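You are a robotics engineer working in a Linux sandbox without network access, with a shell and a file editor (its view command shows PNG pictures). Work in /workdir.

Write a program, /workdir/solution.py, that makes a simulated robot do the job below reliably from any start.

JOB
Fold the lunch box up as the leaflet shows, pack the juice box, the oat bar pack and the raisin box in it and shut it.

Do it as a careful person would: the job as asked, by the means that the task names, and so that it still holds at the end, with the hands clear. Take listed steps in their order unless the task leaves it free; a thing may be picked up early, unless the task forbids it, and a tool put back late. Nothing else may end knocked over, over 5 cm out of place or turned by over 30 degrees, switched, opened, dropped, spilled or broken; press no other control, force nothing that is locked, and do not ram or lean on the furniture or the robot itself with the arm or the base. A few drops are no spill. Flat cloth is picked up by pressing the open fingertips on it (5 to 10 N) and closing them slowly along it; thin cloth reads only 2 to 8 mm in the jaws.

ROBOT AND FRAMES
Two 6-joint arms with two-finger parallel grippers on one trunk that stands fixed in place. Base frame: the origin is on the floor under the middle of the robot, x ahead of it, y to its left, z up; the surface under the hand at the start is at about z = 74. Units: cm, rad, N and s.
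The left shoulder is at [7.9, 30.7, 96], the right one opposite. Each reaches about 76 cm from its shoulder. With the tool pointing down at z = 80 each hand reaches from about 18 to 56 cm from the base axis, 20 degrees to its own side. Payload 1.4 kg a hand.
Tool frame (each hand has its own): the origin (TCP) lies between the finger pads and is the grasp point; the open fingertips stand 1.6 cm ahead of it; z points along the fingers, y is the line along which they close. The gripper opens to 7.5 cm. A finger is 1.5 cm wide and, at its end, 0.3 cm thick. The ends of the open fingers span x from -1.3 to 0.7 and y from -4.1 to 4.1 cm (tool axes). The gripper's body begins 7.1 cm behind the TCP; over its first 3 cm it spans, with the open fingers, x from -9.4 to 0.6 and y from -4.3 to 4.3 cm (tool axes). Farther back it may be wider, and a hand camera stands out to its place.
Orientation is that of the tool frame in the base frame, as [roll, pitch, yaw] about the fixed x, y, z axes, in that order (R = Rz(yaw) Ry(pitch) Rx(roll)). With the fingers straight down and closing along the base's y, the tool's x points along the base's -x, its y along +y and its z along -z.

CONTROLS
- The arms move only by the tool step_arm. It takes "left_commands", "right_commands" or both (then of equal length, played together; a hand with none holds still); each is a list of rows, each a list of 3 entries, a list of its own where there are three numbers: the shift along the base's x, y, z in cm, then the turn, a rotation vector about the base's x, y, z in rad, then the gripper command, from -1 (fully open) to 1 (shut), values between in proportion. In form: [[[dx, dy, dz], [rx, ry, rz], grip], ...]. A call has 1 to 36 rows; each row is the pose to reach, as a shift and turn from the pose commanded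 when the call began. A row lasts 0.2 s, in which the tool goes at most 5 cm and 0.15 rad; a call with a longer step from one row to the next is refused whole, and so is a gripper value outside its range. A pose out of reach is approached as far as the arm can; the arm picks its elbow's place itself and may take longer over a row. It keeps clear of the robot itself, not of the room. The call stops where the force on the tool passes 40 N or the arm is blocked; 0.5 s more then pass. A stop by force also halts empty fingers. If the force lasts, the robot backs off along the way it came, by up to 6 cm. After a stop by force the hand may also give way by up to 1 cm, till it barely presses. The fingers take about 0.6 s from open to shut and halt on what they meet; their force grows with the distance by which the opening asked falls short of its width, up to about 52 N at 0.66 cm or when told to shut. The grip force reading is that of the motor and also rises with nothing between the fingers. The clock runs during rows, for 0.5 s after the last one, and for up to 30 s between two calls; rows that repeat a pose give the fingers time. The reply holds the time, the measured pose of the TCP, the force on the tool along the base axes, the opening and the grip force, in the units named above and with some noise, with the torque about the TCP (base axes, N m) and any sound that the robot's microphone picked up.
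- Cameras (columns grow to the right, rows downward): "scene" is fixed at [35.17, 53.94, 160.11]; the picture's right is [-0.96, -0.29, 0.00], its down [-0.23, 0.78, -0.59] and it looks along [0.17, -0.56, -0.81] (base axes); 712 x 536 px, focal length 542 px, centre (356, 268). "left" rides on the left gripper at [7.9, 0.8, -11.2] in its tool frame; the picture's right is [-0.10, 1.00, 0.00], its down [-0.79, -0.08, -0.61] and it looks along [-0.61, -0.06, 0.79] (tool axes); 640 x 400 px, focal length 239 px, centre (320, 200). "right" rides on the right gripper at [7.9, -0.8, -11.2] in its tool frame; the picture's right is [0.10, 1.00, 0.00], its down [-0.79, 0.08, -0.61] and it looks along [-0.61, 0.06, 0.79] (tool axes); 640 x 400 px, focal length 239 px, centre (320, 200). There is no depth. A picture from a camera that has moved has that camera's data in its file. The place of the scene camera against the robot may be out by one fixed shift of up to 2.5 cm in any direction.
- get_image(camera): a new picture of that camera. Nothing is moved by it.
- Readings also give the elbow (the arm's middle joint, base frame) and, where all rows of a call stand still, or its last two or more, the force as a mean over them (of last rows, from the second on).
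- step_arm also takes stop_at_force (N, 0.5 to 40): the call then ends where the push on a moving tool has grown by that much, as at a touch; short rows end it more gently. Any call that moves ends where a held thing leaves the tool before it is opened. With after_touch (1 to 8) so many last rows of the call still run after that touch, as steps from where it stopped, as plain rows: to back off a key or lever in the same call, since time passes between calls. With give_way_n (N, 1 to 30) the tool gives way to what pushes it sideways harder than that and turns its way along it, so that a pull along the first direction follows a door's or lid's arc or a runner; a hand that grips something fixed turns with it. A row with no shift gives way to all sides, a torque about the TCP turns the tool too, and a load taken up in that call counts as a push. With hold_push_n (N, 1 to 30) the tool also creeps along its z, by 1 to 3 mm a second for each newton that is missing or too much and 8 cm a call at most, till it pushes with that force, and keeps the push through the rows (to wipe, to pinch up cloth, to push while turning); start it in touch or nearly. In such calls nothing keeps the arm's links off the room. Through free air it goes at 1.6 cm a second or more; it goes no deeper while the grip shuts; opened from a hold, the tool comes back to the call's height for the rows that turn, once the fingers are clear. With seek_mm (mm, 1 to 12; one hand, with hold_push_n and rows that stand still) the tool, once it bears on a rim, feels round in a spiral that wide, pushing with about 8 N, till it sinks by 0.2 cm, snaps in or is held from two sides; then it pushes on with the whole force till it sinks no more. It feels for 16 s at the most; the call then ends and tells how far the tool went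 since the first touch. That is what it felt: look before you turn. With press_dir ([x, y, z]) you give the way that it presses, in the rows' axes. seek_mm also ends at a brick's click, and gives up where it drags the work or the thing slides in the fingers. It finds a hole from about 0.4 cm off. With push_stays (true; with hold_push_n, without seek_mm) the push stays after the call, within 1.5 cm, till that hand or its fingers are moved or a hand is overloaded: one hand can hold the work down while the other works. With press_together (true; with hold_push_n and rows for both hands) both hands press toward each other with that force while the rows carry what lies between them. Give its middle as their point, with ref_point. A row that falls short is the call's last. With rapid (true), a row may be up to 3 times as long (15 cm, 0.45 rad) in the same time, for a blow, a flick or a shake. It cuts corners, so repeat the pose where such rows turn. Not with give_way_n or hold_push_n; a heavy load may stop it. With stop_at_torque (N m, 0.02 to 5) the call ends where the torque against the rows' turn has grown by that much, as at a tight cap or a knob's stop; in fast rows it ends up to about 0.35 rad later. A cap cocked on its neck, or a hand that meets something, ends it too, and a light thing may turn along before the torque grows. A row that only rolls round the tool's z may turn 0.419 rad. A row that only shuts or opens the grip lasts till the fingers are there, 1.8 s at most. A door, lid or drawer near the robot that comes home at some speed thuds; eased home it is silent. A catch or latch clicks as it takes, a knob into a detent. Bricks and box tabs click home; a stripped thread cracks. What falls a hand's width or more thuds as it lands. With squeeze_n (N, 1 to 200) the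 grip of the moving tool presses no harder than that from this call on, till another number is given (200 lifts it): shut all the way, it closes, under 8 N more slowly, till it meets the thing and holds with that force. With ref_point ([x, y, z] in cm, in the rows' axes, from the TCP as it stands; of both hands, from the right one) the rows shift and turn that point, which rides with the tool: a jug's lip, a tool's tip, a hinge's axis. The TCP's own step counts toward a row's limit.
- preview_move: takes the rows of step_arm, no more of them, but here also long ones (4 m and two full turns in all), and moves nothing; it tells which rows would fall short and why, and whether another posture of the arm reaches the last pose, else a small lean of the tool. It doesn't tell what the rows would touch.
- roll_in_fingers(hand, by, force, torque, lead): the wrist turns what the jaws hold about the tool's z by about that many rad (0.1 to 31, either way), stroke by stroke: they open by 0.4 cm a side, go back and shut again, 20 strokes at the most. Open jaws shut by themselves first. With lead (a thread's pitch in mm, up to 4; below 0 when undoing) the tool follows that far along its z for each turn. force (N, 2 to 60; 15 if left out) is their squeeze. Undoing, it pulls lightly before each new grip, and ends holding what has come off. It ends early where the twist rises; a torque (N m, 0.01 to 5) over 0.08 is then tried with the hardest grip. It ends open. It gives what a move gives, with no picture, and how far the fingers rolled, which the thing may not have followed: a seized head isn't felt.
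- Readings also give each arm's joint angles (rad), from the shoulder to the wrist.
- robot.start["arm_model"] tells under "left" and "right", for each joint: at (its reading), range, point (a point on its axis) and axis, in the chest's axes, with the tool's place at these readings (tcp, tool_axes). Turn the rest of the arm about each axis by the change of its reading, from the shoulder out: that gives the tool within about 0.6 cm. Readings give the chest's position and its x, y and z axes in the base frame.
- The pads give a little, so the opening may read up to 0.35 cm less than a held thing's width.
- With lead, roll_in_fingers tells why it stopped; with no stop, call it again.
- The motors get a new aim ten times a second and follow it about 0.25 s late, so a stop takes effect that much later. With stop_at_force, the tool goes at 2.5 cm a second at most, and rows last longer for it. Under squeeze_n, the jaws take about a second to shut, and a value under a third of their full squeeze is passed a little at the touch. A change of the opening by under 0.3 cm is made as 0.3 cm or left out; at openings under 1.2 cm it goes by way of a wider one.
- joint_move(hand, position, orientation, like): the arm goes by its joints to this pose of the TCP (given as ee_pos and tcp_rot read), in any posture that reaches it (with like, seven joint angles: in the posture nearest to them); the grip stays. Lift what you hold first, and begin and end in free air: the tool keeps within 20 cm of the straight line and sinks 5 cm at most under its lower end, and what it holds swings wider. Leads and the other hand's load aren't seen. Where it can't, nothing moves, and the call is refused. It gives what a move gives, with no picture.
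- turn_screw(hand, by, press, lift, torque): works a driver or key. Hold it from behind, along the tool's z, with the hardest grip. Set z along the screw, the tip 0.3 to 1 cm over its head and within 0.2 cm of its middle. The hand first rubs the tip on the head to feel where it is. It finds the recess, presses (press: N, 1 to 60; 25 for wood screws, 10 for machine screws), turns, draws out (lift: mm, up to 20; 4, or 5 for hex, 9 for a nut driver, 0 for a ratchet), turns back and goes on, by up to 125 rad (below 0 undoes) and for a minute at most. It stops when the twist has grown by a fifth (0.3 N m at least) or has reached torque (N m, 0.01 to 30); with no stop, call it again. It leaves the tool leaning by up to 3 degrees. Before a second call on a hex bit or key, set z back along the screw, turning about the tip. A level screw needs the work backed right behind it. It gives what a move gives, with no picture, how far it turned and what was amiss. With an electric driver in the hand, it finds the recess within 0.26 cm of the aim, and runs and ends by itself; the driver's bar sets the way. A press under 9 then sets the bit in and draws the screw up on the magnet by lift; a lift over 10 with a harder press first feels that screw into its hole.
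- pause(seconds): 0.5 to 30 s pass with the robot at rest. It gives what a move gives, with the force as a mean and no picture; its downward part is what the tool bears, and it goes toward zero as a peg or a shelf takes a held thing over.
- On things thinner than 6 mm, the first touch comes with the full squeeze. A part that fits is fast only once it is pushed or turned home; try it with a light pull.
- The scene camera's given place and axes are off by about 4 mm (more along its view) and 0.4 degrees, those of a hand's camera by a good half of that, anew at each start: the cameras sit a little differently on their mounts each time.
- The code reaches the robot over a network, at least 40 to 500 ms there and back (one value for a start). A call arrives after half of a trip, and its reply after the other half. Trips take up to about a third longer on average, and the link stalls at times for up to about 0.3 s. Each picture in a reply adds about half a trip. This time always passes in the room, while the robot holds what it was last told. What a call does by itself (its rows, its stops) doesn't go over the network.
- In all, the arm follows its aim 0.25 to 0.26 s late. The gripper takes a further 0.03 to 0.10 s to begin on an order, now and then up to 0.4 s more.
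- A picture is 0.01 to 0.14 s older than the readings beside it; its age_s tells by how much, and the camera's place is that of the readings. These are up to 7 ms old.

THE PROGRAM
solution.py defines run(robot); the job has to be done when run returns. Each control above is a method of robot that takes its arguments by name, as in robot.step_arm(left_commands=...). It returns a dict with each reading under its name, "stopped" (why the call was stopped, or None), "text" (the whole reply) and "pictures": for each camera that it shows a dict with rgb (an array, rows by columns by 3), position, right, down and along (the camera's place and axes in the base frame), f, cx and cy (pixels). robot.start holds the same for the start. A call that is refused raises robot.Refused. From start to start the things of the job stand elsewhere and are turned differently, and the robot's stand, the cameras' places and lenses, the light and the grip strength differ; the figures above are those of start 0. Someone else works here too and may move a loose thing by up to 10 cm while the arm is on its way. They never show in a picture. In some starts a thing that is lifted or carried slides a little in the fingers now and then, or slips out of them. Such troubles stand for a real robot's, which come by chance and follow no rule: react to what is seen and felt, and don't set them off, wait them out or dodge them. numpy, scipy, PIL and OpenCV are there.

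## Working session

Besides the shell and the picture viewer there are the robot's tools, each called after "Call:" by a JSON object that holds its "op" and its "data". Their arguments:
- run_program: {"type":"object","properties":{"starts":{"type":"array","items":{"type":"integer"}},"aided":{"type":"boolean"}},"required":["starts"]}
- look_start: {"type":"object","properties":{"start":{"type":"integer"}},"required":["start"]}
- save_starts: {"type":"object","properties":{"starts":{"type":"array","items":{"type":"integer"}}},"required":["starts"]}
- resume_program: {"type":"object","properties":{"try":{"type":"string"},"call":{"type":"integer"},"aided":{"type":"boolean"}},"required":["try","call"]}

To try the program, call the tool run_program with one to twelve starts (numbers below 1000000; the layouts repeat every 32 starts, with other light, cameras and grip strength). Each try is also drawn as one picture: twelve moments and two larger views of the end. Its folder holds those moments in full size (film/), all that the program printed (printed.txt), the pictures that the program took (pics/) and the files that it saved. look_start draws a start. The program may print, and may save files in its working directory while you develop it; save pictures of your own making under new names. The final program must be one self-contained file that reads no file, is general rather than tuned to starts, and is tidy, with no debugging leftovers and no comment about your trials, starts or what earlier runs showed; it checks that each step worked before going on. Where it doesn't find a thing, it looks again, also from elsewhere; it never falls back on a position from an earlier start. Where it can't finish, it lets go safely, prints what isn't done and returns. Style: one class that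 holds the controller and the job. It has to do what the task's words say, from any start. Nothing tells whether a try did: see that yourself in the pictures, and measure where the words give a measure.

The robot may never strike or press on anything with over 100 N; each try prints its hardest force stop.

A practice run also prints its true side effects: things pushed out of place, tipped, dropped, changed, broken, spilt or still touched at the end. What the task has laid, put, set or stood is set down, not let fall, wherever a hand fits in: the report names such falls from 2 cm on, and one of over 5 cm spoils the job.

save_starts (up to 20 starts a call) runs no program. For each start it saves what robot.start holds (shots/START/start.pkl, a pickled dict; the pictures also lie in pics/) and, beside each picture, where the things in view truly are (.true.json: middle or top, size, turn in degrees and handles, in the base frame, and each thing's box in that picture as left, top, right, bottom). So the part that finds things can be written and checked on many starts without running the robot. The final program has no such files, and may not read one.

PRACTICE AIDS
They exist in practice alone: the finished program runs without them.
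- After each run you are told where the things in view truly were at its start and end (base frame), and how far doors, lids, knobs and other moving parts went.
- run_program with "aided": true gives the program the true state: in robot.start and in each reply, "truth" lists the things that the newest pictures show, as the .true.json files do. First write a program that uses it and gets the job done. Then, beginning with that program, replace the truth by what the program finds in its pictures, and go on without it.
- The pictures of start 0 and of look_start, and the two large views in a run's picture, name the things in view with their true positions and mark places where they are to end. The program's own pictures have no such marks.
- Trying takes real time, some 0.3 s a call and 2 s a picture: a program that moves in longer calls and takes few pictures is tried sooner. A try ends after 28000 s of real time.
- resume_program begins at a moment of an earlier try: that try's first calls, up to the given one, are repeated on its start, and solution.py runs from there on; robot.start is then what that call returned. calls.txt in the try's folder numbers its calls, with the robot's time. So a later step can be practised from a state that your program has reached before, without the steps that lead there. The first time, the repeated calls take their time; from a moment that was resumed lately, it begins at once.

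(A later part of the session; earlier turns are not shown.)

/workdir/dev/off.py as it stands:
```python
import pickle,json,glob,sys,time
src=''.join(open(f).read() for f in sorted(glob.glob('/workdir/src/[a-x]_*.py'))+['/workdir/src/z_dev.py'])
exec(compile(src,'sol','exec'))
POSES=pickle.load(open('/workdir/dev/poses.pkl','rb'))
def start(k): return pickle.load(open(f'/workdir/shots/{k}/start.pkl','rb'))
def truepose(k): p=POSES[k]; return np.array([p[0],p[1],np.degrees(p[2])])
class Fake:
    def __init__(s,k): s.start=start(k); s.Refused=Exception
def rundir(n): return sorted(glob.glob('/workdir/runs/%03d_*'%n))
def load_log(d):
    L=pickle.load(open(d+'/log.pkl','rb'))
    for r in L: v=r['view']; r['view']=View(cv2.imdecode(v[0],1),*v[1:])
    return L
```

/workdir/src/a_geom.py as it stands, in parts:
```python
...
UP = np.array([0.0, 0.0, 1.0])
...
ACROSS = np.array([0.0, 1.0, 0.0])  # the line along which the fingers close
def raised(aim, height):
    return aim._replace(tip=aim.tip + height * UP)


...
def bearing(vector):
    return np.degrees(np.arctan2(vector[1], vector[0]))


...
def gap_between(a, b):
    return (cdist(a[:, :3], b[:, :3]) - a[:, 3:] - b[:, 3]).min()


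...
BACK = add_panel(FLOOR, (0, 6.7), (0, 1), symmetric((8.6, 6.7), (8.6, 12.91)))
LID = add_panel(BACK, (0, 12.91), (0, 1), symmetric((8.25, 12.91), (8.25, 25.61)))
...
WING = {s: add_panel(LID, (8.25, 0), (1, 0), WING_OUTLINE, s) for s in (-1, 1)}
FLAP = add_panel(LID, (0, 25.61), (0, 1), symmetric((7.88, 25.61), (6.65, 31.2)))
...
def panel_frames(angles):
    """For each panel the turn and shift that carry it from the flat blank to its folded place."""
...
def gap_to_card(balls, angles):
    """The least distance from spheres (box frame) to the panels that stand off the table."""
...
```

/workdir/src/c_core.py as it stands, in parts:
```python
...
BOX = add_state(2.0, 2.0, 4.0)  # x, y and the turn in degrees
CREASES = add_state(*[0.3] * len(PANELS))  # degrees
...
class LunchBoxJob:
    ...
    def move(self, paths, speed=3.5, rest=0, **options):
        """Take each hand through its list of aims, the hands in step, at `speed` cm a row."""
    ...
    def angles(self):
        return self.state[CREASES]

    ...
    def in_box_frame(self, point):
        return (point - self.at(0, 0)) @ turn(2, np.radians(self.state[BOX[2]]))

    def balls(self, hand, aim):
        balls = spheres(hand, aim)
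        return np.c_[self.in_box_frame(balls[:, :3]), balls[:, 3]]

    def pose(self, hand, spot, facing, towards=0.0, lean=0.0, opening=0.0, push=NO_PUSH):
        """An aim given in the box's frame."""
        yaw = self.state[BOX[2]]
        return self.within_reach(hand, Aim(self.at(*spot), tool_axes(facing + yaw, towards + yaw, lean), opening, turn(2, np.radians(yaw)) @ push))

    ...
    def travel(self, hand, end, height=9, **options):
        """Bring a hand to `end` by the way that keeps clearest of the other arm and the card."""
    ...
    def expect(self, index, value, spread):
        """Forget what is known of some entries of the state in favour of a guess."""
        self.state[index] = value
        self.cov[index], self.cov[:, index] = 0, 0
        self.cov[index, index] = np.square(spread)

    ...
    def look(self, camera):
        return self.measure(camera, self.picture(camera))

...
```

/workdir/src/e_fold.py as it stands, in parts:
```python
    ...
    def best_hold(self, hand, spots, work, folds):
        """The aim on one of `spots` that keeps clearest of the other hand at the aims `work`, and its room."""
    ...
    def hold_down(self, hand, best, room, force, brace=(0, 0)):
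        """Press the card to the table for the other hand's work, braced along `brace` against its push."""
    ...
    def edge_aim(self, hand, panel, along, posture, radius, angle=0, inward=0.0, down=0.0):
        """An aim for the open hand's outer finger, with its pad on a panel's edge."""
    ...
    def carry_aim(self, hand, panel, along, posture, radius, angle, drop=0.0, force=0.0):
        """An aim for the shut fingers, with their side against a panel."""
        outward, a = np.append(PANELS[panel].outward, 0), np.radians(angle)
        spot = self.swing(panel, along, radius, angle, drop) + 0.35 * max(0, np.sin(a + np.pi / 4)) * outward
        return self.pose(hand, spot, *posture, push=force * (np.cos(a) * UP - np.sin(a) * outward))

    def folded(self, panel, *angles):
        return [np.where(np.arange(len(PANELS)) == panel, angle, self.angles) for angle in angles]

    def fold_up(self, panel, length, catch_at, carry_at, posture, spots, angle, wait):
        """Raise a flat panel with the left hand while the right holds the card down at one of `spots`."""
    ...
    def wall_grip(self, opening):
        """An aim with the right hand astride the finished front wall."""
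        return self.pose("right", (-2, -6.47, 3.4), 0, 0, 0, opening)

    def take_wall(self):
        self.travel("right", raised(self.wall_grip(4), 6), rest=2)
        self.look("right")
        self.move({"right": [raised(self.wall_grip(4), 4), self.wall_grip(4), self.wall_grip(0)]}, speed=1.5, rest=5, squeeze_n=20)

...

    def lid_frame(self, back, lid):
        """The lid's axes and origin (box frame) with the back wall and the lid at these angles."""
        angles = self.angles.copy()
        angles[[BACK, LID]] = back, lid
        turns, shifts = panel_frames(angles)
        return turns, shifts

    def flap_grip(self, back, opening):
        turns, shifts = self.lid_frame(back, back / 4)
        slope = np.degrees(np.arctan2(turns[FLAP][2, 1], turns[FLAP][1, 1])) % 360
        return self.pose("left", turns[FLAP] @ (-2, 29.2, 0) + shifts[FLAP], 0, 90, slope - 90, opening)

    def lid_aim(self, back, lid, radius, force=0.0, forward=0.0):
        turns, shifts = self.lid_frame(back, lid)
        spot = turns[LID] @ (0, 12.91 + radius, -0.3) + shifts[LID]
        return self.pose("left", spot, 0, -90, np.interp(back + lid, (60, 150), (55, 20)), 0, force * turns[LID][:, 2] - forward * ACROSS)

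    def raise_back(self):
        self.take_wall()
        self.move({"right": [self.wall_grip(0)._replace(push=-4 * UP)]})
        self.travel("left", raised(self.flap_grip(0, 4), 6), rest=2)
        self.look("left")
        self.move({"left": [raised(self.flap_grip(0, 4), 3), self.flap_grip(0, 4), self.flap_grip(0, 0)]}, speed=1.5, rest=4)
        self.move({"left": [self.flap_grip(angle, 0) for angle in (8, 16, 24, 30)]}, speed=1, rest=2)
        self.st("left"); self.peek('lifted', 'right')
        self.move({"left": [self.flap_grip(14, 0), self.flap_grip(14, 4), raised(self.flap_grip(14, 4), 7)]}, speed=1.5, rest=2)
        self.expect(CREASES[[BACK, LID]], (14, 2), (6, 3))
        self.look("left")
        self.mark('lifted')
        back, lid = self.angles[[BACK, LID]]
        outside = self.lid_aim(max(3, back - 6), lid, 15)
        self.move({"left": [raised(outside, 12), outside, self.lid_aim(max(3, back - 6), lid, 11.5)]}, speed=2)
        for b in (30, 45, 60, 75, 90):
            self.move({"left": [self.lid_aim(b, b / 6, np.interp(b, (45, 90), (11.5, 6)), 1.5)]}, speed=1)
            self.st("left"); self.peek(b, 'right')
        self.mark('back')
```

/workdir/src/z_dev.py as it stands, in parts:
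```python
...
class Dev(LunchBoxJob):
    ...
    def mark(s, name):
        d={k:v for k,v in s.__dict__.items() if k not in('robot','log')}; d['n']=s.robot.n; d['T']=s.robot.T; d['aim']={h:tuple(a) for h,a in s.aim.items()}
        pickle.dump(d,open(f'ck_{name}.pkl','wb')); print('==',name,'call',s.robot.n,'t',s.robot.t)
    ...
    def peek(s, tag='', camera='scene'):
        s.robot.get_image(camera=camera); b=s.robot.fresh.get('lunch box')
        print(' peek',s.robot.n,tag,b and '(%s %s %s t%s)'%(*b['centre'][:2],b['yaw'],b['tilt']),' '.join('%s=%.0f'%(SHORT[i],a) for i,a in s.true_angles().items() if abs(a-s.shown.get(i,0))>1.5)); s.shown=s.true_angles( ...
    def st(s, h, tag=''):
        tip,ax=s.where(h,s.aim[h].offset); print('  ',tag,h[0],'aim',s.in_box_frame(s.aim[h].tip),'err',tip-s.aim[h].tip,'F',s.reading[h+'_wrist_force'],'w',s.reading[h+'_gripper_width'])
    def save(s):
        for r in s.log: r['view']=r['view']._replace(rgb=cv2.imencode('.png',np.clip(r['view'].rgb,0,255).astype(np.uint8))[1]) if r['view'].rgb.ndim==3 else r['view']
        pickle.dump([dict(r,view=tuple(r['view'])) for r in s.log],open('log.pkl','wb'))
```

Call:
{"op": "resume_program", "data": {"try": "079_start22", "call": 231, "aided": true}}

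```text
start 22: the program ran to its end; ended at 722 s after 63 calls; force stops 0; side effects: none; picture: runs/080_start22/film.png
truly, at the start (base frame, cm): lunch box middle [38.9, 14.1, 74.1], turned 13.0 degrees; juice box middle [52.2, -18.5, 75.5], turned -35.0 degrees; lunch box inside top [38.9, 14.2, 74.2], turned 13.0 degrees; oat bar pack middle [36.4, -24.3, 74.9], turned -127.0 degrees; raisin box middle [22.9, -16.9, 75.0], turned 37.0 degrees; lunch box left side middle [27.5, 11.4, 74.1], turned to -0.0 degrees (shut 90.0, open 0.0); lunch box left front ear middle [29.6, 2.3, 74.1], turned to -0.0 degrees (shut 90.0, open 0.0); lunch box left back ear middle [25.4, 20.6, 74.1], turned to 0.0 degrees (shut 90.0, open 0.0); lunch box front wall middle [41.1, 4.5, 74.1], turned to -0.0 degrees (shut 90.0, open 0.0); lunch box back wall middle [36.7, 23.6, 74.1], turned to -0.0 degrees (shut 90.0, open 0.0); lunch box wall top middle [41.9, 1.2, 74.1], turned to -0.0 degrees (shut 90.0, open 0.0); lunch box inner wall middle [42.6, -2.0, 74.1], turned to -0.0 degrees (shut 90.0, open 0.0); lunch box right side middle [50.3, 16.7, 74.1], turned to -0.0 degrees (shut 90.0, open 0.0); lunch box left lid wing middle [24.2, 30.8, 74.1], turned to 0.0 degrees (shut 90.0, open 0.0); lunch box lid middle [34.6, 32.8, 74.1], turned to 0.0 degrees (shut 90.0, open 0.0); lunch box right front ear middle [52.4, 7.5, 74.1], turned to -0.0 degrees (shut 90.0, open 0.0)
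truly, at the end (base frame, cm): lunch box middle [39.3, 0.7, 74.1], turned -1.0 degrees; juice box middle [52.2, -18.5, 75.5], turned -35.0 degrees; oat bar pack middle [36.4, -24.3, 74.9], turned -127.0 degrees; raisin box middle [22.9, -16.9, 75.0], turned 37.0 degrees; lunch box lid flap middle [39.6, 29.0, 74.1], turned to 0.1 degrees (shut 90.0, open 0.0); lunch box left lid wing middle [31.3, 20.4, 76.4], turned to 91.3 degrees (shut 90.0, open 0.0); lunch box lid middle [39.5, 20.0, 74.1], turned to 0.0 degrees (shut 90.0, open 0.0); lunch box right lid wing middle [47.5, 20.3, 76.4], turned to 96.1 degrees (shut 90.0, open 0.0); lunch box left back ear middle [33.7, 7.4, 77.2], turned to 85.9 degrees (shut 90.0, open 0.0); lunch box back wall middle [39.4, 10.5, 74.1], turned to -0.0 degrees (shut 90.0, open 0.0); lunch box wall top middle [39.3, -5.8, 80.3], turned to 87.3 degrees (shut 90.0, open 0.0); lunch box front wall middle [39.2, -6.0, 77.2], turned to 89.6 degrees (shut 90.0, open 0.0); lunch box inner wall middle [39.3, -5.5, 77.3], turned to 92.0 degrees (shut 90.0, open 0.0); lunch box right back ear middle [45.1, 7.3, 77.2], turned to 85.6 degrees (shut 90.0, open 0.0)
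truly, parts that move: lunch box left side turns from 90 (shut) to 0 (open) degrees: -0 at the start, -0 to 89.2 on the way, 89.2 at the end; lunch box left front ear turns from 90 (shut) to 0 (open) degrees: -0 at the start, -0 to 90.9 on the way, 89.6 at the end; lunch box left back ear turns from 90 (shut) to 0 (open) degrees: 0 at the start, 0 to 86.7 on the way, 85.9 at the end; lunch box front wall turns from 90 (shut) to 0 (open) degrees: -0 at the start, -0 to 90.5 on the way, 89.6 at the end; lunch box back wall turns from 90 (shut) to 0 (open) degrees: -0 at the start, -1.9 to 0.3 on the way, -0 at the end; lunch box wall top turns from 90 (shut) to 0 (open) degrees: -0 at the start, -0.6 to 89.7 on the way, 87.3 at the end; lunch box inner wall turns from 90 (shut) to 0 (open) degrees: -0 at the start, -0.5 to 127.3 on the way, 92 at the end; lunch box right side turns from 90 (shut) to 0 (open) degrees: -0 at the start, -0 to 89.2 on the way, 89.1 at the end
 look 233 r 209/241 box [39.8  5.6 -0.4] (39.8 5.8 -1.0 t0) 
 look 237 r 213/245 box [39.  -0.3 -0. ] (39.0 0.1 0.0 t0) 
== moved call 238 t 581.4
   pin (array([-4. , 14.5,  0.2]), np.float64(4.09), 145, 27, 24)
    r aim [-4.  14.5  0.2] err [ 0.1 -0.3 -0.1] F [-3.8, -0.8, 19.3] w 0.0
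 look 244 l 105/128 box [39.1 -0.2 -0.1] (39.0 0.1 0.0 t0) 
   stroke 7.5 0.5
    l aim [12.5 21.4  3. ] err [-0.   0.5 -0.9] F [9.1, 1.5, 0.8] w 7.51
 peek 248  (39.4 0.3 2.0 t0) W+=24
   stroke 7.5 1.0
    l aim [10.9 21.4  4.4] err [-1.   0.  -0.7] F [6.4, -0.9, -1.5] w 3.83
 peek 253  (39.4 0.4 2.0 t0) F=90 W+=65
 look 256 l 119/145 box [39.4  0.2  1.8] (39.5 0.4 2.0 t0) W+=31
    l aim [ 4.9 21.4  1.9] err [-2.3  0.3 -0.8] F [0.8, -0.2, 1.1] w 0.0
 peek 260 held (39.5 0.4 2.0 t0) W+=171
 look 262 l 206/236 box [39.6  0.2  2.1] (39.5 0.4 2.0 t0) W+=96
 peek 266 w+ (39.5 0.4 2.0 t0) R=87 W+=96
== w1 call 266 t 652.7
   pin (array([ 4. , 14.5,  0.2]), np.float64(3.23), 80, 80, 34)
    r aim [ 4.  14.5  0.2] err [-0.3 -0.2  0.1] F [-1.1, -2.6, 15.4] w 0.0
 look 272 l 80/86 box [39.5  0.2  2.1] (39.5 0.5 2.0 t0) 
   stroke 7.5 0.8
    l aim [-12.5  21.4   3. ] err [ 0.2  0.8 -0.3] F [-2.5, -0.8, -0.4] w 7.51
 peek 276  (39.3 0.7 0.0 t0) S-=89 S+=89 W-=28
   stroke 7.5 0.6
    l aim [-10.9  21.4   4.4] err [ 0.5  0.3 -0.1] F [-2.6, 0.2, -0.6] w 4.75
 peek 281  (39.3 0.7 -1.0 t0) W-=60
 look 284 l 78/81 box [39.6  0.5  0. ] (39.3 0.7 -1.0 t0) W-=30
    l aim [-4.9 22.   1.9] err [ 0.7  0.3 -0.3] F [-1.9, 0.1, 1.0] w 0.0
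 peek 288 held (39.3 0.7 -1.0 t0) W-=163
 look 290 l 105/115 box [39.4  0.6 -0.3] (39.3 0.7 -1.0 t0) W-=91
 peek 294 w- (39.3 0.7 -1.0 t0) Ef-=90 W-=91
== w2 call 294 t 721.3
   pin (array([-3. , 14. ,  0.2]), np.float64(1.8), 21, 86, 34)
FAILED there is no room to hold the card down
```

```bash
cd /workdir/dev; cat > t15.py <<'E'
exec(open('off.py').read())
j=Dev(Fake(22),'/workdir/runs/080_start22/ck_w2.pkl')
def room(panel,length,catch_at,carry_at,posture,spots,angle):
    self=j
    work = [self.edge_aim("left", panel, catch_at, posture, length, a) for a in (0, 36, 60)]
    work += [raised(work[0], 6)] + [self.carry_aim("left", panel, carry_at, posture, length - 1.7, a) for a in (30, 60, 100, angle)]
    best,r=self.best_hold("right", spots, work, self.folded(panel, 90, angle - 8))
    other=np.vstack([self.balls('left', aim) for aim in work])
    lc=min(gap_to_card(self.balls('left',a),self.folded(panel,0)[0]) for a in work)
    return round(r,2),self.in_box_frame(best.tip), round(bearing(-best.axes[:, 0])), round(bearing(best.axes[:, 2])), round(np.degrees(np.arccos(-best.axes[2, 2]))),'hands %.1f'%gap_between(self.balls('right',best),other),'leftcard %.1f'%lc
for box in ((39,0,0),(39,-3,0),(41,0,0),(37,0,0)):
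  j.state[BOX]=box
  for wm,wp in ((91,96),(85,85),(0,90),(90,0),(0,0)):
    j.state[CREASES[[WING[-1],WING[1]]]]=wm,wp
    for post,at in (((0,0,20),0),((0,-60,20),0),((0,-90,25),0),((0,-90,25),2)):
        t=time.time()
        print(box,wm,wp,post,at,room(FLAP,5.59,at,at,post,list(product((-3,0,3),(14,16))),175),round(time.time()-t,1))
E
timeout 550 python3 t15.py
```

```text
(39, 0, 0) 91 96 (0, 0, 20) 0 (np.float64(1.78), array([-3. , 14. ,  0.2]), 21, 86, 34, 'hands 2.2', 'leftcard 0.1') 3.3
(39, 0, 0) 91 96 (0, -60, 20) 0 (np.float64(3.32), array([ 0. , 14. ,  0.2]), -9, 23, 24, 'hands 3.3', 'leftcard 0.1') 2.9
(39, 0, 0) 91 96 (0, -90, 25) 0 (np.float64(4.11), array([ 3. , 14. ,  0.2]), -12, 21, 24, 'hands 4.4', 'leftcard -0.3') 2.9
(39, 0, 0) 91 96 (0, -90, 25) 2 (np.float64(4.11), array([ 3. , 14. ,  0.2]), -12, 21, 24, 'hands 4.4', 'leftcard -0.6') 2.8
(39, 0, 0) 85 85 (0, 0, 20) 0 (np.float64(1.78), array([-3. , 14. ,  0.2]), 21, 86, 34, 'hands 2.2', 'leftcard -0.0') 3.3
(39, 0, 0) 85 85 (0, -60, 20) 0 (np.float64(3.42), array([-3. , 16. ,  0.2]), -8, 27, 34, 'hands 3.5', 'leftcard -0.0') 3.4
(39, 0, 0) 85 85 (0, -90, 25) 0 (np.float64(4.11), array([ 3. , 14. ,  0.2]), -12, 21, 24, 'hands 4.4', 'leftcard -0.5') 2.8
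(39, 0, 0) 85 85 (0, -90, 25) 2 (np.float64(4.11), array([ 3. , 14. ,  0.2]), -12, 21, 24, 'hands 4.4', 'leftcard -0.6') 2.2
(39, 0, 0) 0 90 (0, 0, 20) 0 (np.float64(1.78), array([-3. , 14. ,  0.2]), 21, 86, 34, 'hands 2.2', 'leftcard -0.1') 2.0
(39, 0, 0) 0 90 (0, -60, 20) 0 (np.float64(3.5), array([-3. , 16. ,  0.2]), -8, 27, 34, 'hands 3.5', 'leftcard -0.1') 3.3
(39, 0, 0) 0 90 (0, -90, 25) 0 (np.float64(4.22), array([-3. , 16. ,  0.2]), 147, 57, 24, 'hands 4.9', 'leftcard -0.6') 3.6
(39, 0, 0) 0 90 (0, -90, 25) 2 (np.float64(4.07), array([-3. , 14. ,  0.2]), 146, 86, 12, 'hands 4.5', 'leftcard -0.3') 4.1
(39, 0, 0) 90 0 (0, 0, 20) 0 (np.float64(1.78), array([-3. , 14. ,  0.2]), 21, 86, 34, 'hands 2.2', 'leftcard 4.1') 4.7
(39, 0, 0) 90 0 (0, -60, 20) 0 (np.float64(3.32), array([ 0. , 14. ,  0.2]), -9, 23, 24, 'hands 3.3', 'leftcard 4.2') 2.9
(39, 0, 0) 90 0 (0, -90, 25) 0 (np.float64(4.11), array([ 3. , 14. ,  0.2]), -12, 21, 24, 'hands 4.4', 'leftcard 4.8') 2.8
(39, 0, 0) 90 0 (0, -90, 25) 2 (np.float64(4.11), array([ 3. , 14. ,  0.2]), -12, 21, 24, 'hands 4.4', 'leftcard 5.1') 3.8
(39, 0, 0) 0 0 (0, 0, 20) 0 (np.float64(1.78), array([-3. , 14. ,  0.2]), 21, 86, 34, 'hands 2.2', 'leftcard 10.9') 3.4
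(39, 0, 0) 0 0 (0, -60, 20) 0 (np.float64(3.5), array([-3. , 16. ,  0.2]), -8, 27, 34, 'hands 3.5', 'leftcard 14.1') 2.7
(39, 0, 0) 0 0 (0, -90, 25) 0 (np.float64(4.22), array([-3. , 16. ,  0.2]), 147, 57, 24, 'hands 4.9', 'leftcard 14.6') 2.7
(39, 0, 0) 0 0 (0, -90, 25) 2 (np.float64(4.07), array([-3. , 14. ,  0.2]), 146, 86, 12, 'hands 4.5', 'leftcard 14.4') 3.2
(39, -3, 0) 91 96 (0, 0, 20) 0 (np.float64(1.81), array([ 3. , 14. ,  0.2]), -16, 49, 34, 'hands 2.4', 'leftcard 0.1') 3.5
(39, -3, 0) 91 96 (0, -60, 20) 0 (np.float64(3.29), array([ 0. , 14. ,  0.2]), -11, 21, 24, 'hands 3.3', 'leftcard 0.1') 4.3
(39, -3, 0) 91 96 (0, -90, 25) 0 (np.float64(4.18), array([ 3. , 14. ,  0.2]), -14, 19, 24, 'hands 4.4', 'leftcard -0.3') 4.0
(39, -3, 0) 91 96 (0, -90, 25) 2 (np.float64(4.18), array([ 3. , 14. ,  0.2]), -14, 19, 24, 'hands 4.5', 'leftcard -0.6') 4.2
(39, -3, 0) 85 85 (0, 0, 20) 0 (np.float64(1.81), array([ 3. , 14. ,  0.2]), -16, 49, 34, 'hands 2.4', 'leftcard -0.0') 5.0
(39, -3, 0) 85 85 (0, -60, 20) 0 (np.float64(3.29), array([ 0. , 14. ,  0.2]), -11, 21, 24, 'hands 3.3', 'leftcard -0.0') 5.6
(39, -3, 0) 85 85 (0, -90, 25) 0 (np.float64(4.18), array([ 3. , 14. ,  0.2]), -14, 19, 24, 'hands 4.4', 'leftcard -0.5') 5.9
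(39, -3, 0) 85 85 (0, -90, 25) 2 (np.float64(4.18), array([ 3. , 14. ,  0.2]), -14, 19, 24, 'hands 4.5', 'leftcard -0.6') 4.1
(39, -3, 0) 0 90 (0, 0, 20) 0 (np.float64(1.81), array([ 3. , 14. ,  0.2]), -16, 49, 34, 'hands 2.4', 'leftcard -0.1') 4.1
(39, -3, 0) 0 90 (0, -60, 20) 0 (np.float64(3.4), array([-3. , 16. ,  0.2]), 147, 85, 24, 'hands 3.5', 'leftcard -0.1') 4.1
(39, -3, 0) 0 90 (0, -90, 25) 0 (np.float64(4.33), array([-3. , 16. ,  0.2]), 145, 55, 24, 'hands 4.7', 'leftcard -0.6') 4.7
(39, -3, 0) 0 90 (0, -90, 25) 2 (np.float64(4.15), array([-3. , 14. ,  0.2]), 144, 84, 12, 'hands 4.6', 'leftcard -0.3') 3.4
(39, -3, 0) 90 0 (0, 0, 20) 0 (np.float64(1.81), array([ 3. , 14. ,  0.2]), -16, 49, 34, 'hands 2.4', 'leftcard 4.1') 3.4
(39, -3, 0) 90 0 (0, -60, 20) 0 (np.float64(3.29), array([ 0. , 14. ,  0.2]), -11, 21, 24, 'hands 3.3', 'leftcard 4.2') 4.5
(39, -3, 0) 90 0 (0, -90, 25) 0 (np.float64(4.18), array([ 3. , 14. ,  0.2]), -14, 19, 24, 'hands 4.4', 'leftcard 4.8') 3.9
(39, -3, 0) 90 0 (0, -90, 25) 2 (np.float64(4.18), array([ 3. , 14. ,  0.2]), -14, 19, 24, 'hands 4.5', 'leftcard 5.1') 3.8
(39, -3, 0) 0 0 (0, 0, 20) 0 (np.float64(1.81), array([ 3. , 14. ,  0.2]), -16, 49, 34, 'hands 2.4', 'leftcard 10.7') 3.8
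(39, -3, 0) 0 0 (0, -60, 20) 0 (np.float64(3.4), array([-3. , 16. ,  0.2]), 147, 85, 24, 'hands 3.5', 'leftcard 14.1') 3.7
(39, -3, 0) 0 0 (0, -90, 25) 0 (np.float64(4.33), array([-3. , 16. ,  0.2]), 145, 55, 24, 'hands 4.7', 'leftcard 14.6') 4.0
(39, -3, 0) 0 0 (0, -90, 25) 2 (np.float64(4.15), array([-3. , 14. ,  0.2]), 144, 84, 12, 'hands 4.6', 'leftcard 14.4') 3.5
(41, 0, 0) 91 96 (0, 0, 20) 0 (np.float64(1.78), array([ 3. , 14. ,  0.2]), -15, 49, 34, 'hands 2.8', 'leftcard 0.1') 2.7
(41, 0, 0) 91 96 (0, -60, 20) 0 (np.float64(3.3), array([ 0. , 14. ,  0.2]), -11, 21, 24, 'hands 3.3', 'leftcard 0.1') 3.6
(41, 0, 0) 91 96 (0, -90, 25) 0 (np.float64(4.16), array([ 3. , 14. ,  0.2]), -13, 19, 24, 'hands 4.4', 'leftcard -0.3') 2.6
(41, 0, 0) 91 96 (0, -90, 25) 2 (np.float64(4.16), array([ 3. , 14. ,  0.2]), -13, 19, 24, 'hands 4.4', 'leftcard -0.6') 2.5
(41, 0, 0) 85 85 (0, 0, 20) 0 (np.float64(1.78), array([ 3. , 14. ,  0.2]), -15, 49, 34, 'hands 2.8', 'leftcard -0.0') 2.5
(41, 0, 0) 85 85 (0, -60, 20) 0 (np.float64(3.3), array([ 0. , 14. ,  0.2]), -11, 21, 24, 'hands 3.3', 'leftcard -0.0') 2.6
(41, 0, 0) 85 85 (0, -90, 25) 0 (np.float64(4.16), array([ 3. , 14. ,  0.2]), -13, 19, 24, 'hands 4.4', 'leftcard -0.5') 2.8
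(41, 0, 0) 85 85 (0, -90, 25) 2 (np.float64(4.16), array([ 3. , 14. ,  0.2]), -13, 19, 24, 'hands 4.4', 'leftcard -0.6') 2.5
(41, 0, 0) 0 90 (0, 0, 20) 0 (np.float64(1.78), array([ 3. , 14. ,  0.2]), -15, 49, 34, 'hands 2.8', 'leftcard -0.1') 2.8
(41, 0, 0) 0 90 (0, -60, 20) 0 (np.float64(3.48), array([-3. , 16. ,  0.2]), -10, 25, 34, 'hands 3.5', 'leftcard -0.1') 3.9
(41, 0, 0) 0 90 (0, -90, 25) 0 (np.float64(4.33), array([-3. , 16. ,  0.2]), 145, 55, 24, 'hands 4.7', 'leftcard -0.6') 3.3
(41, 0, 0) 0 90 (0, -90, 25) 2 (np.float64(4.14), array([-3. , 14. ,  0.2]), 145, 84, 12, 'hands 4.4', 'leftcard -0.3') 3.5
(41, 0, 0) 90 0 (0, 0, 20) 0 (np.float64(1.78), array([ 3. , 14. ,  0.2]), -15, 49, 34, 'hands 2.8', 'leftcard 4.1') 2.9
(41, 0, 0) 90 0 (0, -60, 20) 0 (np.float64(3.3), array([ 0. , 14. ,  0.2]), -11, 21, 24, 'hands 3.3', 'leftcard 4.2') 3.2
(41, 0, 0) 90 0 (0, -90, 25) 0 (np.float64(4.16), array([ 3. , 14. ,  0.2]), -13, 19, 24, 'hands 4.4', 'leftcard 4.8') 3.8
(41, 0, 0) 90 0 (0, -90, 25) 2 (np.float64(4.16), array([ 3. , 14. ,  0.2]), -13, 19, 24, 'hands 4.4', 'leftcard 5.1') 2.9
(41, 0, 0) 0 0 (0, 0, 20) 0 (np.float64(1.78), array([ 3. , 14. ,  0.2]), -15, 49, 34, 'hands 2.8', 'leftcard 10.9') 2.7
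(41, 0, 0) 0 0 (0, -60, 20) 0 (np.float64(3.48), array([-3. , 16. ,  0.2]), -10, 25, 34, 'hands 3.5', 'leftcard 14.1') 2.4
(41, 0, 0) 0 0 (0, -90, 25) 0 (np.float64(4.33), array([-3. , 16. ,  0.2]), 145, 55, 24, 'hands 4.7', 'leftcard 14.6') 2.4
(41, 0, 0) 0 0 (0, -90, 25) 2 (np.float64(4.14), array([-3. , 14. ,  0.2]), 145, 84, 12, 'hands 4.4', 'leftcard 14.4') 2.4
(37, 0, 0) 91 96 (0, 0, 20) 0 (np.float64(1.88), array([-3. , 14. ,  0.2]), 23, 88, 34, 'hands 2.0', 'leftcard 0.1') 3.1
(37, 0, 0) 91 96 (0, -60, 20) 0 (np.float64(3.34), array([ 0. , 14. ,  0.2]), -7, 25, 24, 'hands 3.3', 'leftcard 0.1') 4.7
(37, 0, 0) 91 96 (0, -90, 25) 0 (np.float64(4.06), array([ 3. , 14. ,  0.2]), -10, 22, 24, 'hands 4.4', 'leftcard -0.3') 3.8
(37, 0, 0) 91 96 (0, -90, 25) 2 (np.float64(4.06), array([ 3. , 14. ,  0.2]), -10, 22, 24, 'hands 4.5', 'leftcard -0.6') 4.1
(37, 0, 0) 85 85 (0, 0, 20) 0 (np.float64(1.88), array([-3. , 14. ,  0.2]), 23, 88, 34, 'hands 2.0', 'leftcard -0.0') 3.2
(37, 0, 0) 85 85 (0, -60, 20) 0 (np.float64(3.44), array([-3. , 16. ,  0.2]), -6, 29, 34, 'hands 3.4', 'leftcard -0.0') 3.6
(37, 0, 0) 85 85 (0, -90, 25) 0 (np.float64(4.06), array([ 3. , 14. ,  0.2]), -10, 22, 24, 'hands 4.4', 'leftcard -0.5') 3.8
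(37, 0, 0) 85 85 (0, -90, 25) 2 (np.float64(4.06), array([ 3. , 14. ,  0.2]), -10, 22, 24, 'hands 4.5', 'leftcard -0.6') 3.5
(37, 0, 0) 0 90 (0, 0, 20) 0 (np.float64(1.88), array([-3. , 14. ,  0.2]), 23, 88, 34, 'hands 2.0', 'leftcard -0.1') 3.2
(37, 0, 0) 0 90 (0, -60, 20) 0 (np.float64(3.44), array([-3. , 16. ,  0.2]), -6, 29, 34, 'hands 3.4', 'leftcard -0.1') 3.1
(37, 0, 0) 0 90 (0, -90, 25) 0 (np.float64(4.07), array([-3. , 14. ,  0.2]), 148, 58, 12, 'hands 4.1', 'leftcard -0.6') 3.1
(37, 0, 0) 0 90 (0, -90, 25) 2 (np.float64(4.03), array([-3. , 14. ,  0.2]), 148, 58, 12, 'hands 4.0', 'leftcard -0.3') 3.4
(37, 0, 0) 90 0 (0, 0, 20) 0 (np.float64(1.88), array([-3. , 14. ,  0.2]), 23, 88, 34, 'hands 2.0', 'leftcard 4.1') 3.8
(37, 0, 0) 90 0 (0, -60, 20) 0 (np.float64(3.34), array([ 0. , 14. ,  0.2]), -7, 25, 24, 'hands 3.3', 'leftcard 4.2') 3.1
(37, 0, 0) 90 0 (0, -90, 25) 0 (np.float64(4.06), array([ 3. , 14. ,  0.2]), -10, 22, 24, 'hands 4.4', 'leftcard 4.8') 3.2
(37, 0, 0) 90 0 (0, -90, 25) 2 (np.float64(4.06), array([ 3. , 14. ,  0.2]), -10, 22, 24, 'hands 4.5', 'leftcard 5.1') 3.1
(37, 0, 0) 0 0 (0, 0, 20) 0 (np.float64(1.88), array([-3. , 14. ,  0.2]), 23, 88, 34, 'hands 2.0', 'leftcard 10.8') 3.8
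(37, 0, 0) 0 0 (0, -60, 20) 0 (np.float64(3.44), array([-3. , 16. ,  0.2]), -6, 29, 34, 'hands 3.4', 'leftcard 14.1') 4.5
(37, 0, 0) 0 0 (0, -90, 25) 0 (np.float64(4.07), array([-3. , 14. ,  0.2]), 148, 58, 12, 'hands 4.1', 'leftcard 14.6') 3.8
(37, 0, 0) 0 0 (0, -90, 25) 2 (np.float64(4.03), array([-3. , 14. ,  0.2]), 148, 58, 12, 'hands 4.0', 'leftcard 14.4') 3.6
```

```bash
cd /workdir; cat > dev/f4.py <<'E'
def run(robot):
    j=Dev(robot,'/workdir/runs/080_start22/ck_w2.pkl'); j.use_truth=True; j.edge=19; h='right'
    try:
        j.fold_up(FLAP,5.59,-2,-2,(0,-80,22),list(product((-3,0,3),(14,16))),175,15); j.peek('flap'); j.mark('flap')
        j.raise_back()
    except Failed as e: print('FAILED',e)
    j.save()
E
./mk f4
```

```text
(no output)
```

Call:
{"op": "resume_program", "data": {"try": "080_start22", "call": 294, "aided": true}}

```text
start 22: the program ran to its end; ended at 848 s after 50 calls; force stops 0; side effects: lunch box front is still touched; lunch box inner is still touched; picture: runs/081_start22/film.png
truly, at the start (base frame, cm): lunch box middle [38.9, 14.1, 74.1], turned 13.0 degrees; juice box middle [52.2, -18.5, 75.5], turned -35.0 degrees; lunch box inside top [38.9, 14.2, 74.2], turned 13.0 degrees; oat bar pack middle [36.4, -24.3, 74.9], turned -127.0 degrees; raisin box middle [22.9, -16.9, 75.0], turned 37.0 degrees; lunch box left side middle [27.5, 11.4, 74.1], turned to -0.0 degrees (shut 90.0, open 0.0); lunch box left front ear middle [29.6, 2.3, 74.1], turned to -0.0 degrees (shut 90.0, open 0.0); lunch box left back ear middle [25.4, 20.6, 74.1], turned to 0.0 degrees (shut 90.0, open 0.0); lunch box front wall middle [41.1, 4.5, 74.1], turned to -0.0 degrees (shut 90.0, open 0.0); lunch box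 back wall middle [36.7, 23.6, 74.1], turned to -0.0 degrees (shut 90.0, open 0.0); lunch box wall top middle [41.9, 1.2, 74.1], turned to -0.0 degrees (shut 90.0, open 0.0); lunch box inner wall middle [42.6, -2.0, 74.1], turned to -0.0 degrees (shut 90.0, open 0.0); lunch box right side middle [50.3, 16.7, 74.1], turned to -0.0 degrees (shut 90.0, open 0.0); lunch box left lid wing middle [24.2, 30.8, 74.1], turned to 0.0 degrees (shut 90.0, open 0.0); lunch box lid middle [34.6, 32.8, 74.1], turned to 0.0 degrees (shut 90.0, open 0.0); lunch box right front ear middle [52.4, 7.5, 74.1], turned to -0.0 degrees (shut 90.0, open 0.0)
truly, at the end (base frame, cm): lunch box middle [39.5, 0.3, 74.1], turned 0.0 degrees; juice box middle [52.2, -18.5, 75.5], turned -35.0 degrees; lunch box inside top [39.5, 0.4, 74.2], turned 0.0 degrees; oat bar pack middle [36.4, -24.3, 74.9], turned -127.0 degrees; raisin box middle [22.9, -16.9, 75.0], turned 37.0 degrees; lunch box inner wall middle [39.5, -6.0, 77.3], turned to 93.3 degrees (shut 90.0, open 0.0); lunch box wall top middle [39.5, -6.2, 80.3], turned to 87.2 degrees (shut 90.0, open 0.0); lunch box front wall middle [39.5, -6.4, 77.2], turned to 90.1 degrees (shut 90.0, open 0.0); lunch box left front ear middle [33.8, -6.2, 77.2], turned to 89.7 degrees (shut 90.0, open 0.0); lunch box left side middle [30.9, 0.3, 77.2], turned to 89.1 degrees (shut 90.0, open 0.0); lunch box left back ear middle [33.9, 7.0, 77.2], turned to 85.8 degrees (shut 90.0, open 0.0); lunch box right back ear middle [45.3, 6.9, 77.2], turned to 85.5 degrees (shut 90.0, open 0.0); lunch box right side middle [48.2, 0.2, 77.2], turned to 89.1 degrees (shut 90.0, open 0.0); lunch box back wall middle [39.6, 10.1, 74.3], turned to 3.0 degrees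 (shut 90.0, open 0.0); lunch box lid middle [39.7, 19.5, 74.7], turned to -0.6 degrees (shut 90.0, open 0.0); lunch box right lid wing middle [47.7, 19.7, 77.0], turned to 96.0 degrees (shut 90.0, open 0.0)
truly, parts that move: lunch box left side turns from 90 (shut) to 0 (open) degrees: -0 at the start, -0 to 89.2 on the way, 89.1 at the end; lunch box left front ear turns from 90 (shut) to 0 (open) degrees: -0 at the start, -0 to 90 on the way, 89.7 at the end; lunch box left back ear turns from 90 (shut) to 0 (open) degrees: 0 at the start, 0 to 86 on the way, 85.8 at the end; lunch box front wall turns from 90 (shut) to 0 (open) degrees: -0 at the start, -0 to 90.4 on the way, 90.1 at the end; lunch box back wall turns from 90 (shut) to 0 (open) degrees: -0 at the start, -0.1 to 3 on the way, 3 at the end; lunch box wall top turns from 90 (shut) to 0 (open) degrees: -0 at the start, -0 to 88.9 on the way, 87.2 at the end; lunch box inner wall turns from 90 (shut) to 0 (open) degrees: -0 at the start, -0 to 93.3 on the way, 93.3 at the end; lunch box right side turns from 90 (shut) to 0 (open) degrees: -0 at the start, -0 to 89.2 on the way, 89.1 at the end
   pin (array([ 3. , 14. ,  0.2]), np.float64(4.1), -12, 21, 24)
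    r aim [ 3.  14.   0.2] err [-0.3 -0.1  0. ] F [-2.7, -7.2, 19.6] w 0.0
 look 300 l 138/152 box [39.4  0.6 -0.3] (39.3 0.7 -1.0 t0) 
   stroke 7.5 0.5
    l aim [-2.  29.9  3. ] err [-0.3  0.4 -0.5] F [0.3, 7.8, -0.4] w 7.51
 peek 304  (39.3 0.7 0.0 t0) S-=89 S+=89 Fl=27
   stroke 7.5 0.4
    l aim [-2.  28.3  4.5] err [-0.3 -0.3 -0.2] F [0.8, 0.3, -1.4] w 3.53
 peek 309  (39.3 0.7 0.0 t0) Fl=63
 look 312 l 138/149 box [39.4  0.7 -0.2] (39.3 0.7 0.0 t0) Fl=32
    l aim [-2.  21.7  0.3] err [-0.2  0.2  0.3] F [-1.2, 2.6, 8.7] w 0.0
 peek 316 held (39.4 0.7 0.0 t0) Ef+=90 Fl=172
 look 318 l 183/200 box [39.5  0.9  0.1] (39.4 0.7 0.0 t0) Fl=104
 peek 322 flap (39.4 0.8 0.0 t0) F=90 R=87 Fl=104
== flap call 322 t 802.4
 look 324 r 248/291 box [39.4  0.7 -0.1] (39.4 0.8 0.0 t0) 
 look 328 l 189/229 box [39.4  0.8 -0.1] (39.4 0.8 0.0 t0) 
    l aim [-2.  19.4 13.2] err [-0.6  1.  -0.1] F [0.9, 2.3, -1.2] w 0.11
 peek 331 lifted (39.4 1.1 1.0 t4) S-=89 S+=89 Ef-=90 Ef+=90 L=10
 look 333 l 161/184 box [39.4  0.8 -0.1] (39.6 0.7 0.0 t1) B=2 L=-2
== lifted call 333 t 830.5
    l aim [ 0.  21.7  9.5] err [-0.1 -0.5  0.6] F [0.4, 0.6, -0.8] w 0.0
 peek 336 30 (39.5 0.3 0.0 t0) Eb+=86 L=-1
    l aim [-0.  18.3 13.4] err [-0.2 -0.5  0.5] F [3.6, 2.4, -0.9] w 0.0
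 peek 338 45 (39.5 0.3 0.0 t0) 
    l aim [-0.  13.4 14.4] err [-0.1 -0.5  0.4] F [1.4, 0.0, 0.1] w 0.0
 peek 340 60 (39.5 0.3 0.0 t0) 
    l aim [ 0.   8.9 13.9] err [-0.3 -0.5  0.2] F [1.0, -0.1, -0.1] w 0.0
 peek 342 75 (39.5 0.3 0.0 t0) B=3
    l aim [ 0.   5.4 12.2] err [-0.1 -0.5  0.3] F [-1.5, 0.1, 0.3] w 0.0
 peek 344 90 (39.5 0.3 0.0 t0) 
== back call 344 t 848.1
```

```bash
cd /workdir; python3 - <<'E'
p='src/e_fold.py'; s=open(p).read()
a=s.index("    def flap_grip(self")
s=s[:a]+'''    def flap_grip(self, back, opening):
        turns, shifts = self.lid_frame(back, back / 5)
        slope = np.degrees(np.arctan2(turns[FLAP][2, 1], turns[FLAP][1, 1])) % 360
        return self.pose("left", turns[FLAP] @ (-2, 29.2, 0) + shifts[FLAP], 0, 90, min(slope - 90, 45), opening)

    def lid_aim(self, back, lid, radius, force=0.0, forward=0.0):
        turns, shifts = self.lid_frame(back, lid)
        spot = turns[LID] @ (-1, 12.91 + radius, -0.3) + shifts[LID]
        return self.pose("left", spot, 0, -90, np.interp(back + lid, (60, 150), (55, 20)), 0, force * turns[LID][:, 2] - forward * ACROSS)

    def raise_back(self):
        self.take_wall()
        self.move({"right": [self.wall_grip(0)._replace(push=-4 * UP)]})
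        self.travel("left", raised(self.flap_grip(0, 4), 6), rest=2)
        self.look("left")
        self.move({"left": [raised(self.flap_grip(0, 4), 3), self.flap_grip(0, 4), self.flap_grip(0, 0)]}, speed=1.5, rest=4)
        self.move({"left": [self.flap_grip(angle, 0) for angle in (8, 16, 24, 32, 40, 45)]}, speed=1, rest=6)
        self.st("left"); self.peek('lifted', 'scene')
        self.move({"left": [self.flap_grip(30, 0), self.flap_grip(14, 0), self.flap_grip(14, 4), raised(self.flap_grip(14, 4), 7)]}, speed=1.5, rest=2)
        self.expect(CREASES[[BACK, LID]], (14, 2), (6, 3))
        self.look("left")
        self.mark('lifted')
        back, lid = self.angles[[BACK, LID]]
        outside = self.lid_aim(max(3, back - 6), lid, 15)
        self.move({"left": [raised(outside, 12), outside, self.lid_aim(max(3, back - 6), lid, 11.5)]}, speed=2)
        for b in (30, 45, 60, 75, 90):
            self.move({"left": [self.lid_aim(b, b / 6, np.interp(b, (45, 90), (11.5, 5)), 1.5)]}, speed=1)
            self.st("left"); self.peek(b)
        self.mark('back')
'''
open(p,'w').write(s)
E
cat > dev/f4.py <<'E'
def run(robot):
    j=Dev(robot,'/workdir/runs/081_start22/ck_flap.pkl'); j.use_truth=True; j.edge=19; h='right'
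    try:
        j.raise_back()
    except Failed as e: print('FAILED',e)
    j.save()
E
./mk f4
```

```text
(no output)
```

Call:
{"op": "resume_program", "data": {"try": "081_start22", "call": 322, "aided": true}}

```text
start 22: the program ran to its end; ended at 827 s after 8 calls; force stops 0; side effects: lunch box front is still touched; lunch box inner is still touched; lunch box flap is still touched; picture: runs/082_start22/film.png
truly, at the start (base frame, cm): lunch box middle [38.9, 14.1, 74.1], turned 13.0 degrees; juice box middle [52.2, -18.5, 75.5], turned -35.0 degrees; lunch box inside top [38.9, 14.2, 74.2], turned 13.0 degrees; oat bar pack middle [36.4, -24.3, 74.9], turned -127.0 degrees; raisin box middle [22.9, -16.9, 75.0], turned 37.0 degrees; lunch box left side middle [27.5, 11.4, 74.1], turned to -0.0 degrees (shut 90.0, open 0.0); lunch box left front ear middle [29.6, 2.3, 74.1], turned to -0.0 degrees (shut 90.0, open 0.0); lunch box left back ear middle [25.4, 20.6, 74.1], turned to 0.0 degrees (shut 90.0, open 0.0); lunch box front wall middle [41.1, 4.5, 74.1], turned to -0.0 degrees (shut 90.0, open 0.0); lunch box back wall middle [36.7, 23.6, 74.1], turned to -0.0 degrees (shut 90.0, open 0.0); lunch box wall top middle [41.9, 1.2, 74.1], turned to -0.0 degrees (shut 90.0, open 0.0); lunch box inner wall middle [42.6, -2.0, 74.1], turned to -0.0 degrees (shut 90.0, open 0.0); lunch box right side middle [50.3, 16.7, 74.1], turned to -0.0 degrees (shut 90.0, open 0.0); lunch box left lid wing middle [24.2, 30.8, 74.1], turned to 0.0 degrees (shut 90.0, open 0.0); lunch box lid middle [34.6, 32.8, 74.1], turned to 0.0 degrees (shut 90.0, open 0.0); lunch box right front ear middle [52.4, 7.5, 74.1], turned to -0.0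 degrees (shut 90.0, open 0.0)
truly, at the end (base frame, cm): lunch box middle [39.6, 0.8, 74.5], turned 0.0 degrees; juice box middle [52.2, -18.5, 75.5], turned -35.0 degrees; lunch box inside top [39.6, 0.9, 74.6], turned 0.0 degrees; oat bar pack middle [36.4, -24.3, 74.9], turned -127.0 degrees; raisin box middle [22.9, -16.9, 75.0], turned 37.0 degrees; lunch box wall top middle [39.5, -5.9, 80.5], turned to 87.3 degrees (shut 90.0, open 0.0); lunch box inner wall middle [39.6, -5.6, 77.5], turned to 93.1 degrees (shut 90.0, open 0.0); lunch box front wall middle [39.6, -6.0, 77.4], turned to 90.3 degrees (shut 90.0, open 0.0); lunch box lid flap middle [39.3, 20.6, 88.0], turned to 94.0 degrees (shut 90.0, open 0.0); lunch box left front ear middle [33.9, -5.8, 77.3], turned to 89.9 degrees (shut 90.0, open 0.0); lunch box lid middle [39.4, 17.7, 81.9], turned to 13.0 degrees (shut 90.0, open 0.0); lunch box right front ear middle [45.3, -5.8, 77.5], turned to 89.9 degrees (shut 90.0, open 0.0); lunch box left lid wing middle [31.2, 16.5, 83.7], turned to 91.2 degrees (shut 90.0, open 0.0); lunch box left side middle [30.9, 0.6, 77.4], turned to 89.1 degrees (shut 90.0, open 0.0); lunch box right lid wing middle [47.4, 16.5, 84.0], turned to 96.0 degrees (shut 90.0, open 0.0); lunch box right side middle [48.2, 0.7, 77.8], turned to 89.1 degrees (shut 90.0, open 0.0)
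truly, parts that move: lunch box left side turns from 90 (shut) to 0 (open) degrees: -0 at the start, -0 to 89.2 on the way, 89.1 at the end; lunch box left front ear turns from 90 (shut) to 0 (open) degrees: -0 at the start, -0 to 89.9 on the way, 89.9 at the end; lunch box left back ear turns from 90 (shut) to 0 (open) degrees: 0 at the start, 0 to 85.9 on the way, 85.8 at the end; lunch box front wall turns from 90 (shut) to 0 (open) degrees: -0 at the start, -0 to 90.3 on the way, 90.3 at the end; lunch box back wall turns from 90 (shut) to 0 (open) degrees: -0 at the start, -0.1 to -0 on the way, -0 at the end; lunch box wall top turns from 90 (shut) to 0 (open) degrees: -0 at the start, -0 to 87.3 on the way, 87.3 at the end; lunch box inner wall turns from 90 (shut) to 0 (open) degrees: -0 at the start, -0 to 93.1 on the way, 93.1 at the end; lunch box right side turns from 90 (shut) to 0 (open) degrees: -0 at the start, -0 to 89.1 on the way, 89.1 at the end
 look 324 r 282/324 box [39.4  0.7 -0.1] (39.4 0.8 0.0 t0) 
 look 328 l 185/229 box [39.4  0.8 -0.1] (39.4 0.7 0.0 t0) 
   ! 330 {'left ': 'row 15 (row 15: the arm would meet the other arm; short by 1.1 cm and 0.052 rad)'}
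FAILED left hand out of reach, approached as far as the arm can
```

```bash
cd /workdir; python3 - <<'E'
p='src/e_fold.py'; s=open(p).read()
s=s.replace('''        self.take_wall()
        self.move({"right": [self.wall_grip(0)._replace(push=-4 * UP)]})
        self.travel("left", raised(self.flap_grip(0, 4), 6), rest=2)
''','''        work = [self.flap_grip(40, 0), self.lid_aim(90, 15, 5)]
        self.hold_down("right", *self.best_hold("right", list(product((-2, 0, 2), (0, 2))), work, [self.lid_angles(90, 25)]), 15, (0, 2))
        self.travel("left", raised(self.flap_grip(0, 4), 6), rest=2)
''').replace("(8, 16, 24, 32, 40, 45)","(8, 16, 24, 32, 40)").replace('''    def lid_frame(self, back, lid):
        """The lid's axes and origin (box frame) with the back wall and the lid at these angles."""
        angles = self.angles.copy()
        angles[[BACK, LID]] = back, lid
        turns, shifts = panel_frames(angles)
        return turns, shifts
''','''    def lid_angles(self, back, lid):
        angles = self.angles.copy()
        angles[[BACK, LID]] = back, lid
        return angles

    def lid_frame(self, back, lid):
        return panel_frames(self.lid_angles(back, lid))
''')
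open(p,'w').write(s)
E
./mk f4
```

```text
(no output)
```

Call:
{"op": "resume_program", "data": {"try": "081_start22", "call": 322, "aided": true}}

```text
start 22: the program ran to its end; ended at 803 s after 0 calls; force stops 0; side effects: none; picture: runs/083_start22/film.png
truly, at the start (base frame, cm): lunch box middle [38.9, 14.1, 74.1], turned 13.0 degrees; juice box middle [52.2, -18.5, 75.5], turned -35.0 degrees; lunch box inside top [38.9, 14.2, 74.2], turned 13.0 degrees; oat bar pack middle [36.4, -24.3, 74.9], turned -127.0 degrees; raisin box middle [22.9, -16.9, 75.0], turned 37.0 degrees; lunch box left side middle [27.5, 11.4, 74.1], turned to -0.0 degrees (shut 90.0, open 0.0); lunch box left front ear middle [29.6, 2.3, 74.1], turned to -0.0 degrees (shut 90.0, open 0.0); lunch box left back ear middle [25.4, 20.6, 74.1], turned to 0.0 degrees (shut 90.0, open 0.0); lunch box front wall middle [41.1, 4.5, 74.1], turned to -0.0 degrees (shut 90.0, open 0.0); lunch box back wall middle [36.7, 23.6, 74.1], turned to -0.0 degrees (shut 90.0, open 0.0); lunch box wall top middle [41.9, 1.2, 74.1], turned to -0.0 degrees (shut 90.0, open 0.0); lunch box inner wall middle [42.6, -2.0, 74.1], turned to -0.0 degrees (shut 90.0, open 0.0); lunch box right side middle [50.3, 16.7, 74.1], turned to -0.0 degrees (shut 90.0, open 0.0); lunch box left lid wing middle [24.2, 30.8, 74.1], turned to 0.0 degrees (shut 90.0, open 0.0); lunch box lid middle [34.6, 32.8, 74.1], turned to 0.0 degrees (shut 90.0, open 0.0); lunch box right front ear middle [52.4, 7.5, 74.1], turned to -0.0 degrees (shut 90.0, open 0.0)
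truly, at the end (base frame, cm): lunch box middle [39.4, 0.8, 74.1], turned 0.0 degrees; juice box middle [52.2, -18.5, 75.5], turned -35.0 degrees; oat bar pack middle [36.4, -24.3, 74.9], turned -127.0 degrees; raisin box middle [22.9, -16.9, 75.0], turned 37.0 degrees; lunch box lid flap middle [39.5, 25.7, 76.7], turned to 103.8 degrees (shut 90.0, open 0.0); lunch box left lid wing middle [31.3, 20.4, 76.4], turned to 91.2 degrees (shut 90.0, open 0.0); lunch box lid middle [39.5, 20.0, 74.1], turned to 0.1 degrees (shut 90.0, open 0.0); lunch box right lid wing middle [47.5, 20.3, 76.4], turned to 96.0 degrees (shut 90.0, open 0.0); lunch box left back ear middle [33.7, 7.5, 77.2], turned to 85.8 degrees (shut 90.0, open 0.0); lunch box back wall middle [39.4, 10.6, 74.1], turned to -0.1 degrees (shut 90.0, open 0.0); lunch box wall top middle [39.3, -5.8, 80.3], turned to 87.1 degrees (shut 90.0, open 0.0); lunch box front wall middle [39.3, -6.0, 77.2], turned to 89.6 degrees (shut 90.0, open 0.0); lunch box inner wall middle [39.3, -5.5, 77.3], turned to 92.2 degrees (shut 90.0, open 0.0); lunch box right back ear middle [45.1, 7.4, 77.2], turned to 85.5 degrees (shut 90.0, open 0.0)
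truly, parts that move: lunch box left side turns from 90 (shut) to 0 (open) degrees: -0 at the start, -0 to -0 on the way, -0 at the end; lunch box left front ear turns from 90 (shut) to 0 (open) degrees: -0 at the start, -0 to -0 on the way, -0 at the end; lunch box left back ear turns from 90 (shut) to 0 (open) degrees: 0 at the start, 0 to 85.8 on the way, 85.8 at the end; lunch box front wall turns from 90 (shut) to 0 (open) degrees: -0 at the start, -0 to 89.6 on the way, 89.6 at the end; lunch box back wall turns from 90 (shut) to 0 (open) degrees: -0 at the start, -0.1 to -0 on the way, -0.1 at the end; lunch box wall top turns from 90 (shut) to 0 (open) degrees: -0 at the start, -0 to 87.1 on the way, 87.1 at the end; lunch box inner wall turns from 90 (shut) to 0 (open) degrees: -0 at the start, -0 to 92.2 on the way, 92.2 at the end; lunch box right side turns from 90 (shut) to 0 (open) degrees: -0 at the start, -0 to -0 on the way, -0 at the end
   pin (array([-2. , -0. ,  0.2]), np.float64(0.83), 74, 74, 44)
FAILED there is no room to hold the card down
```

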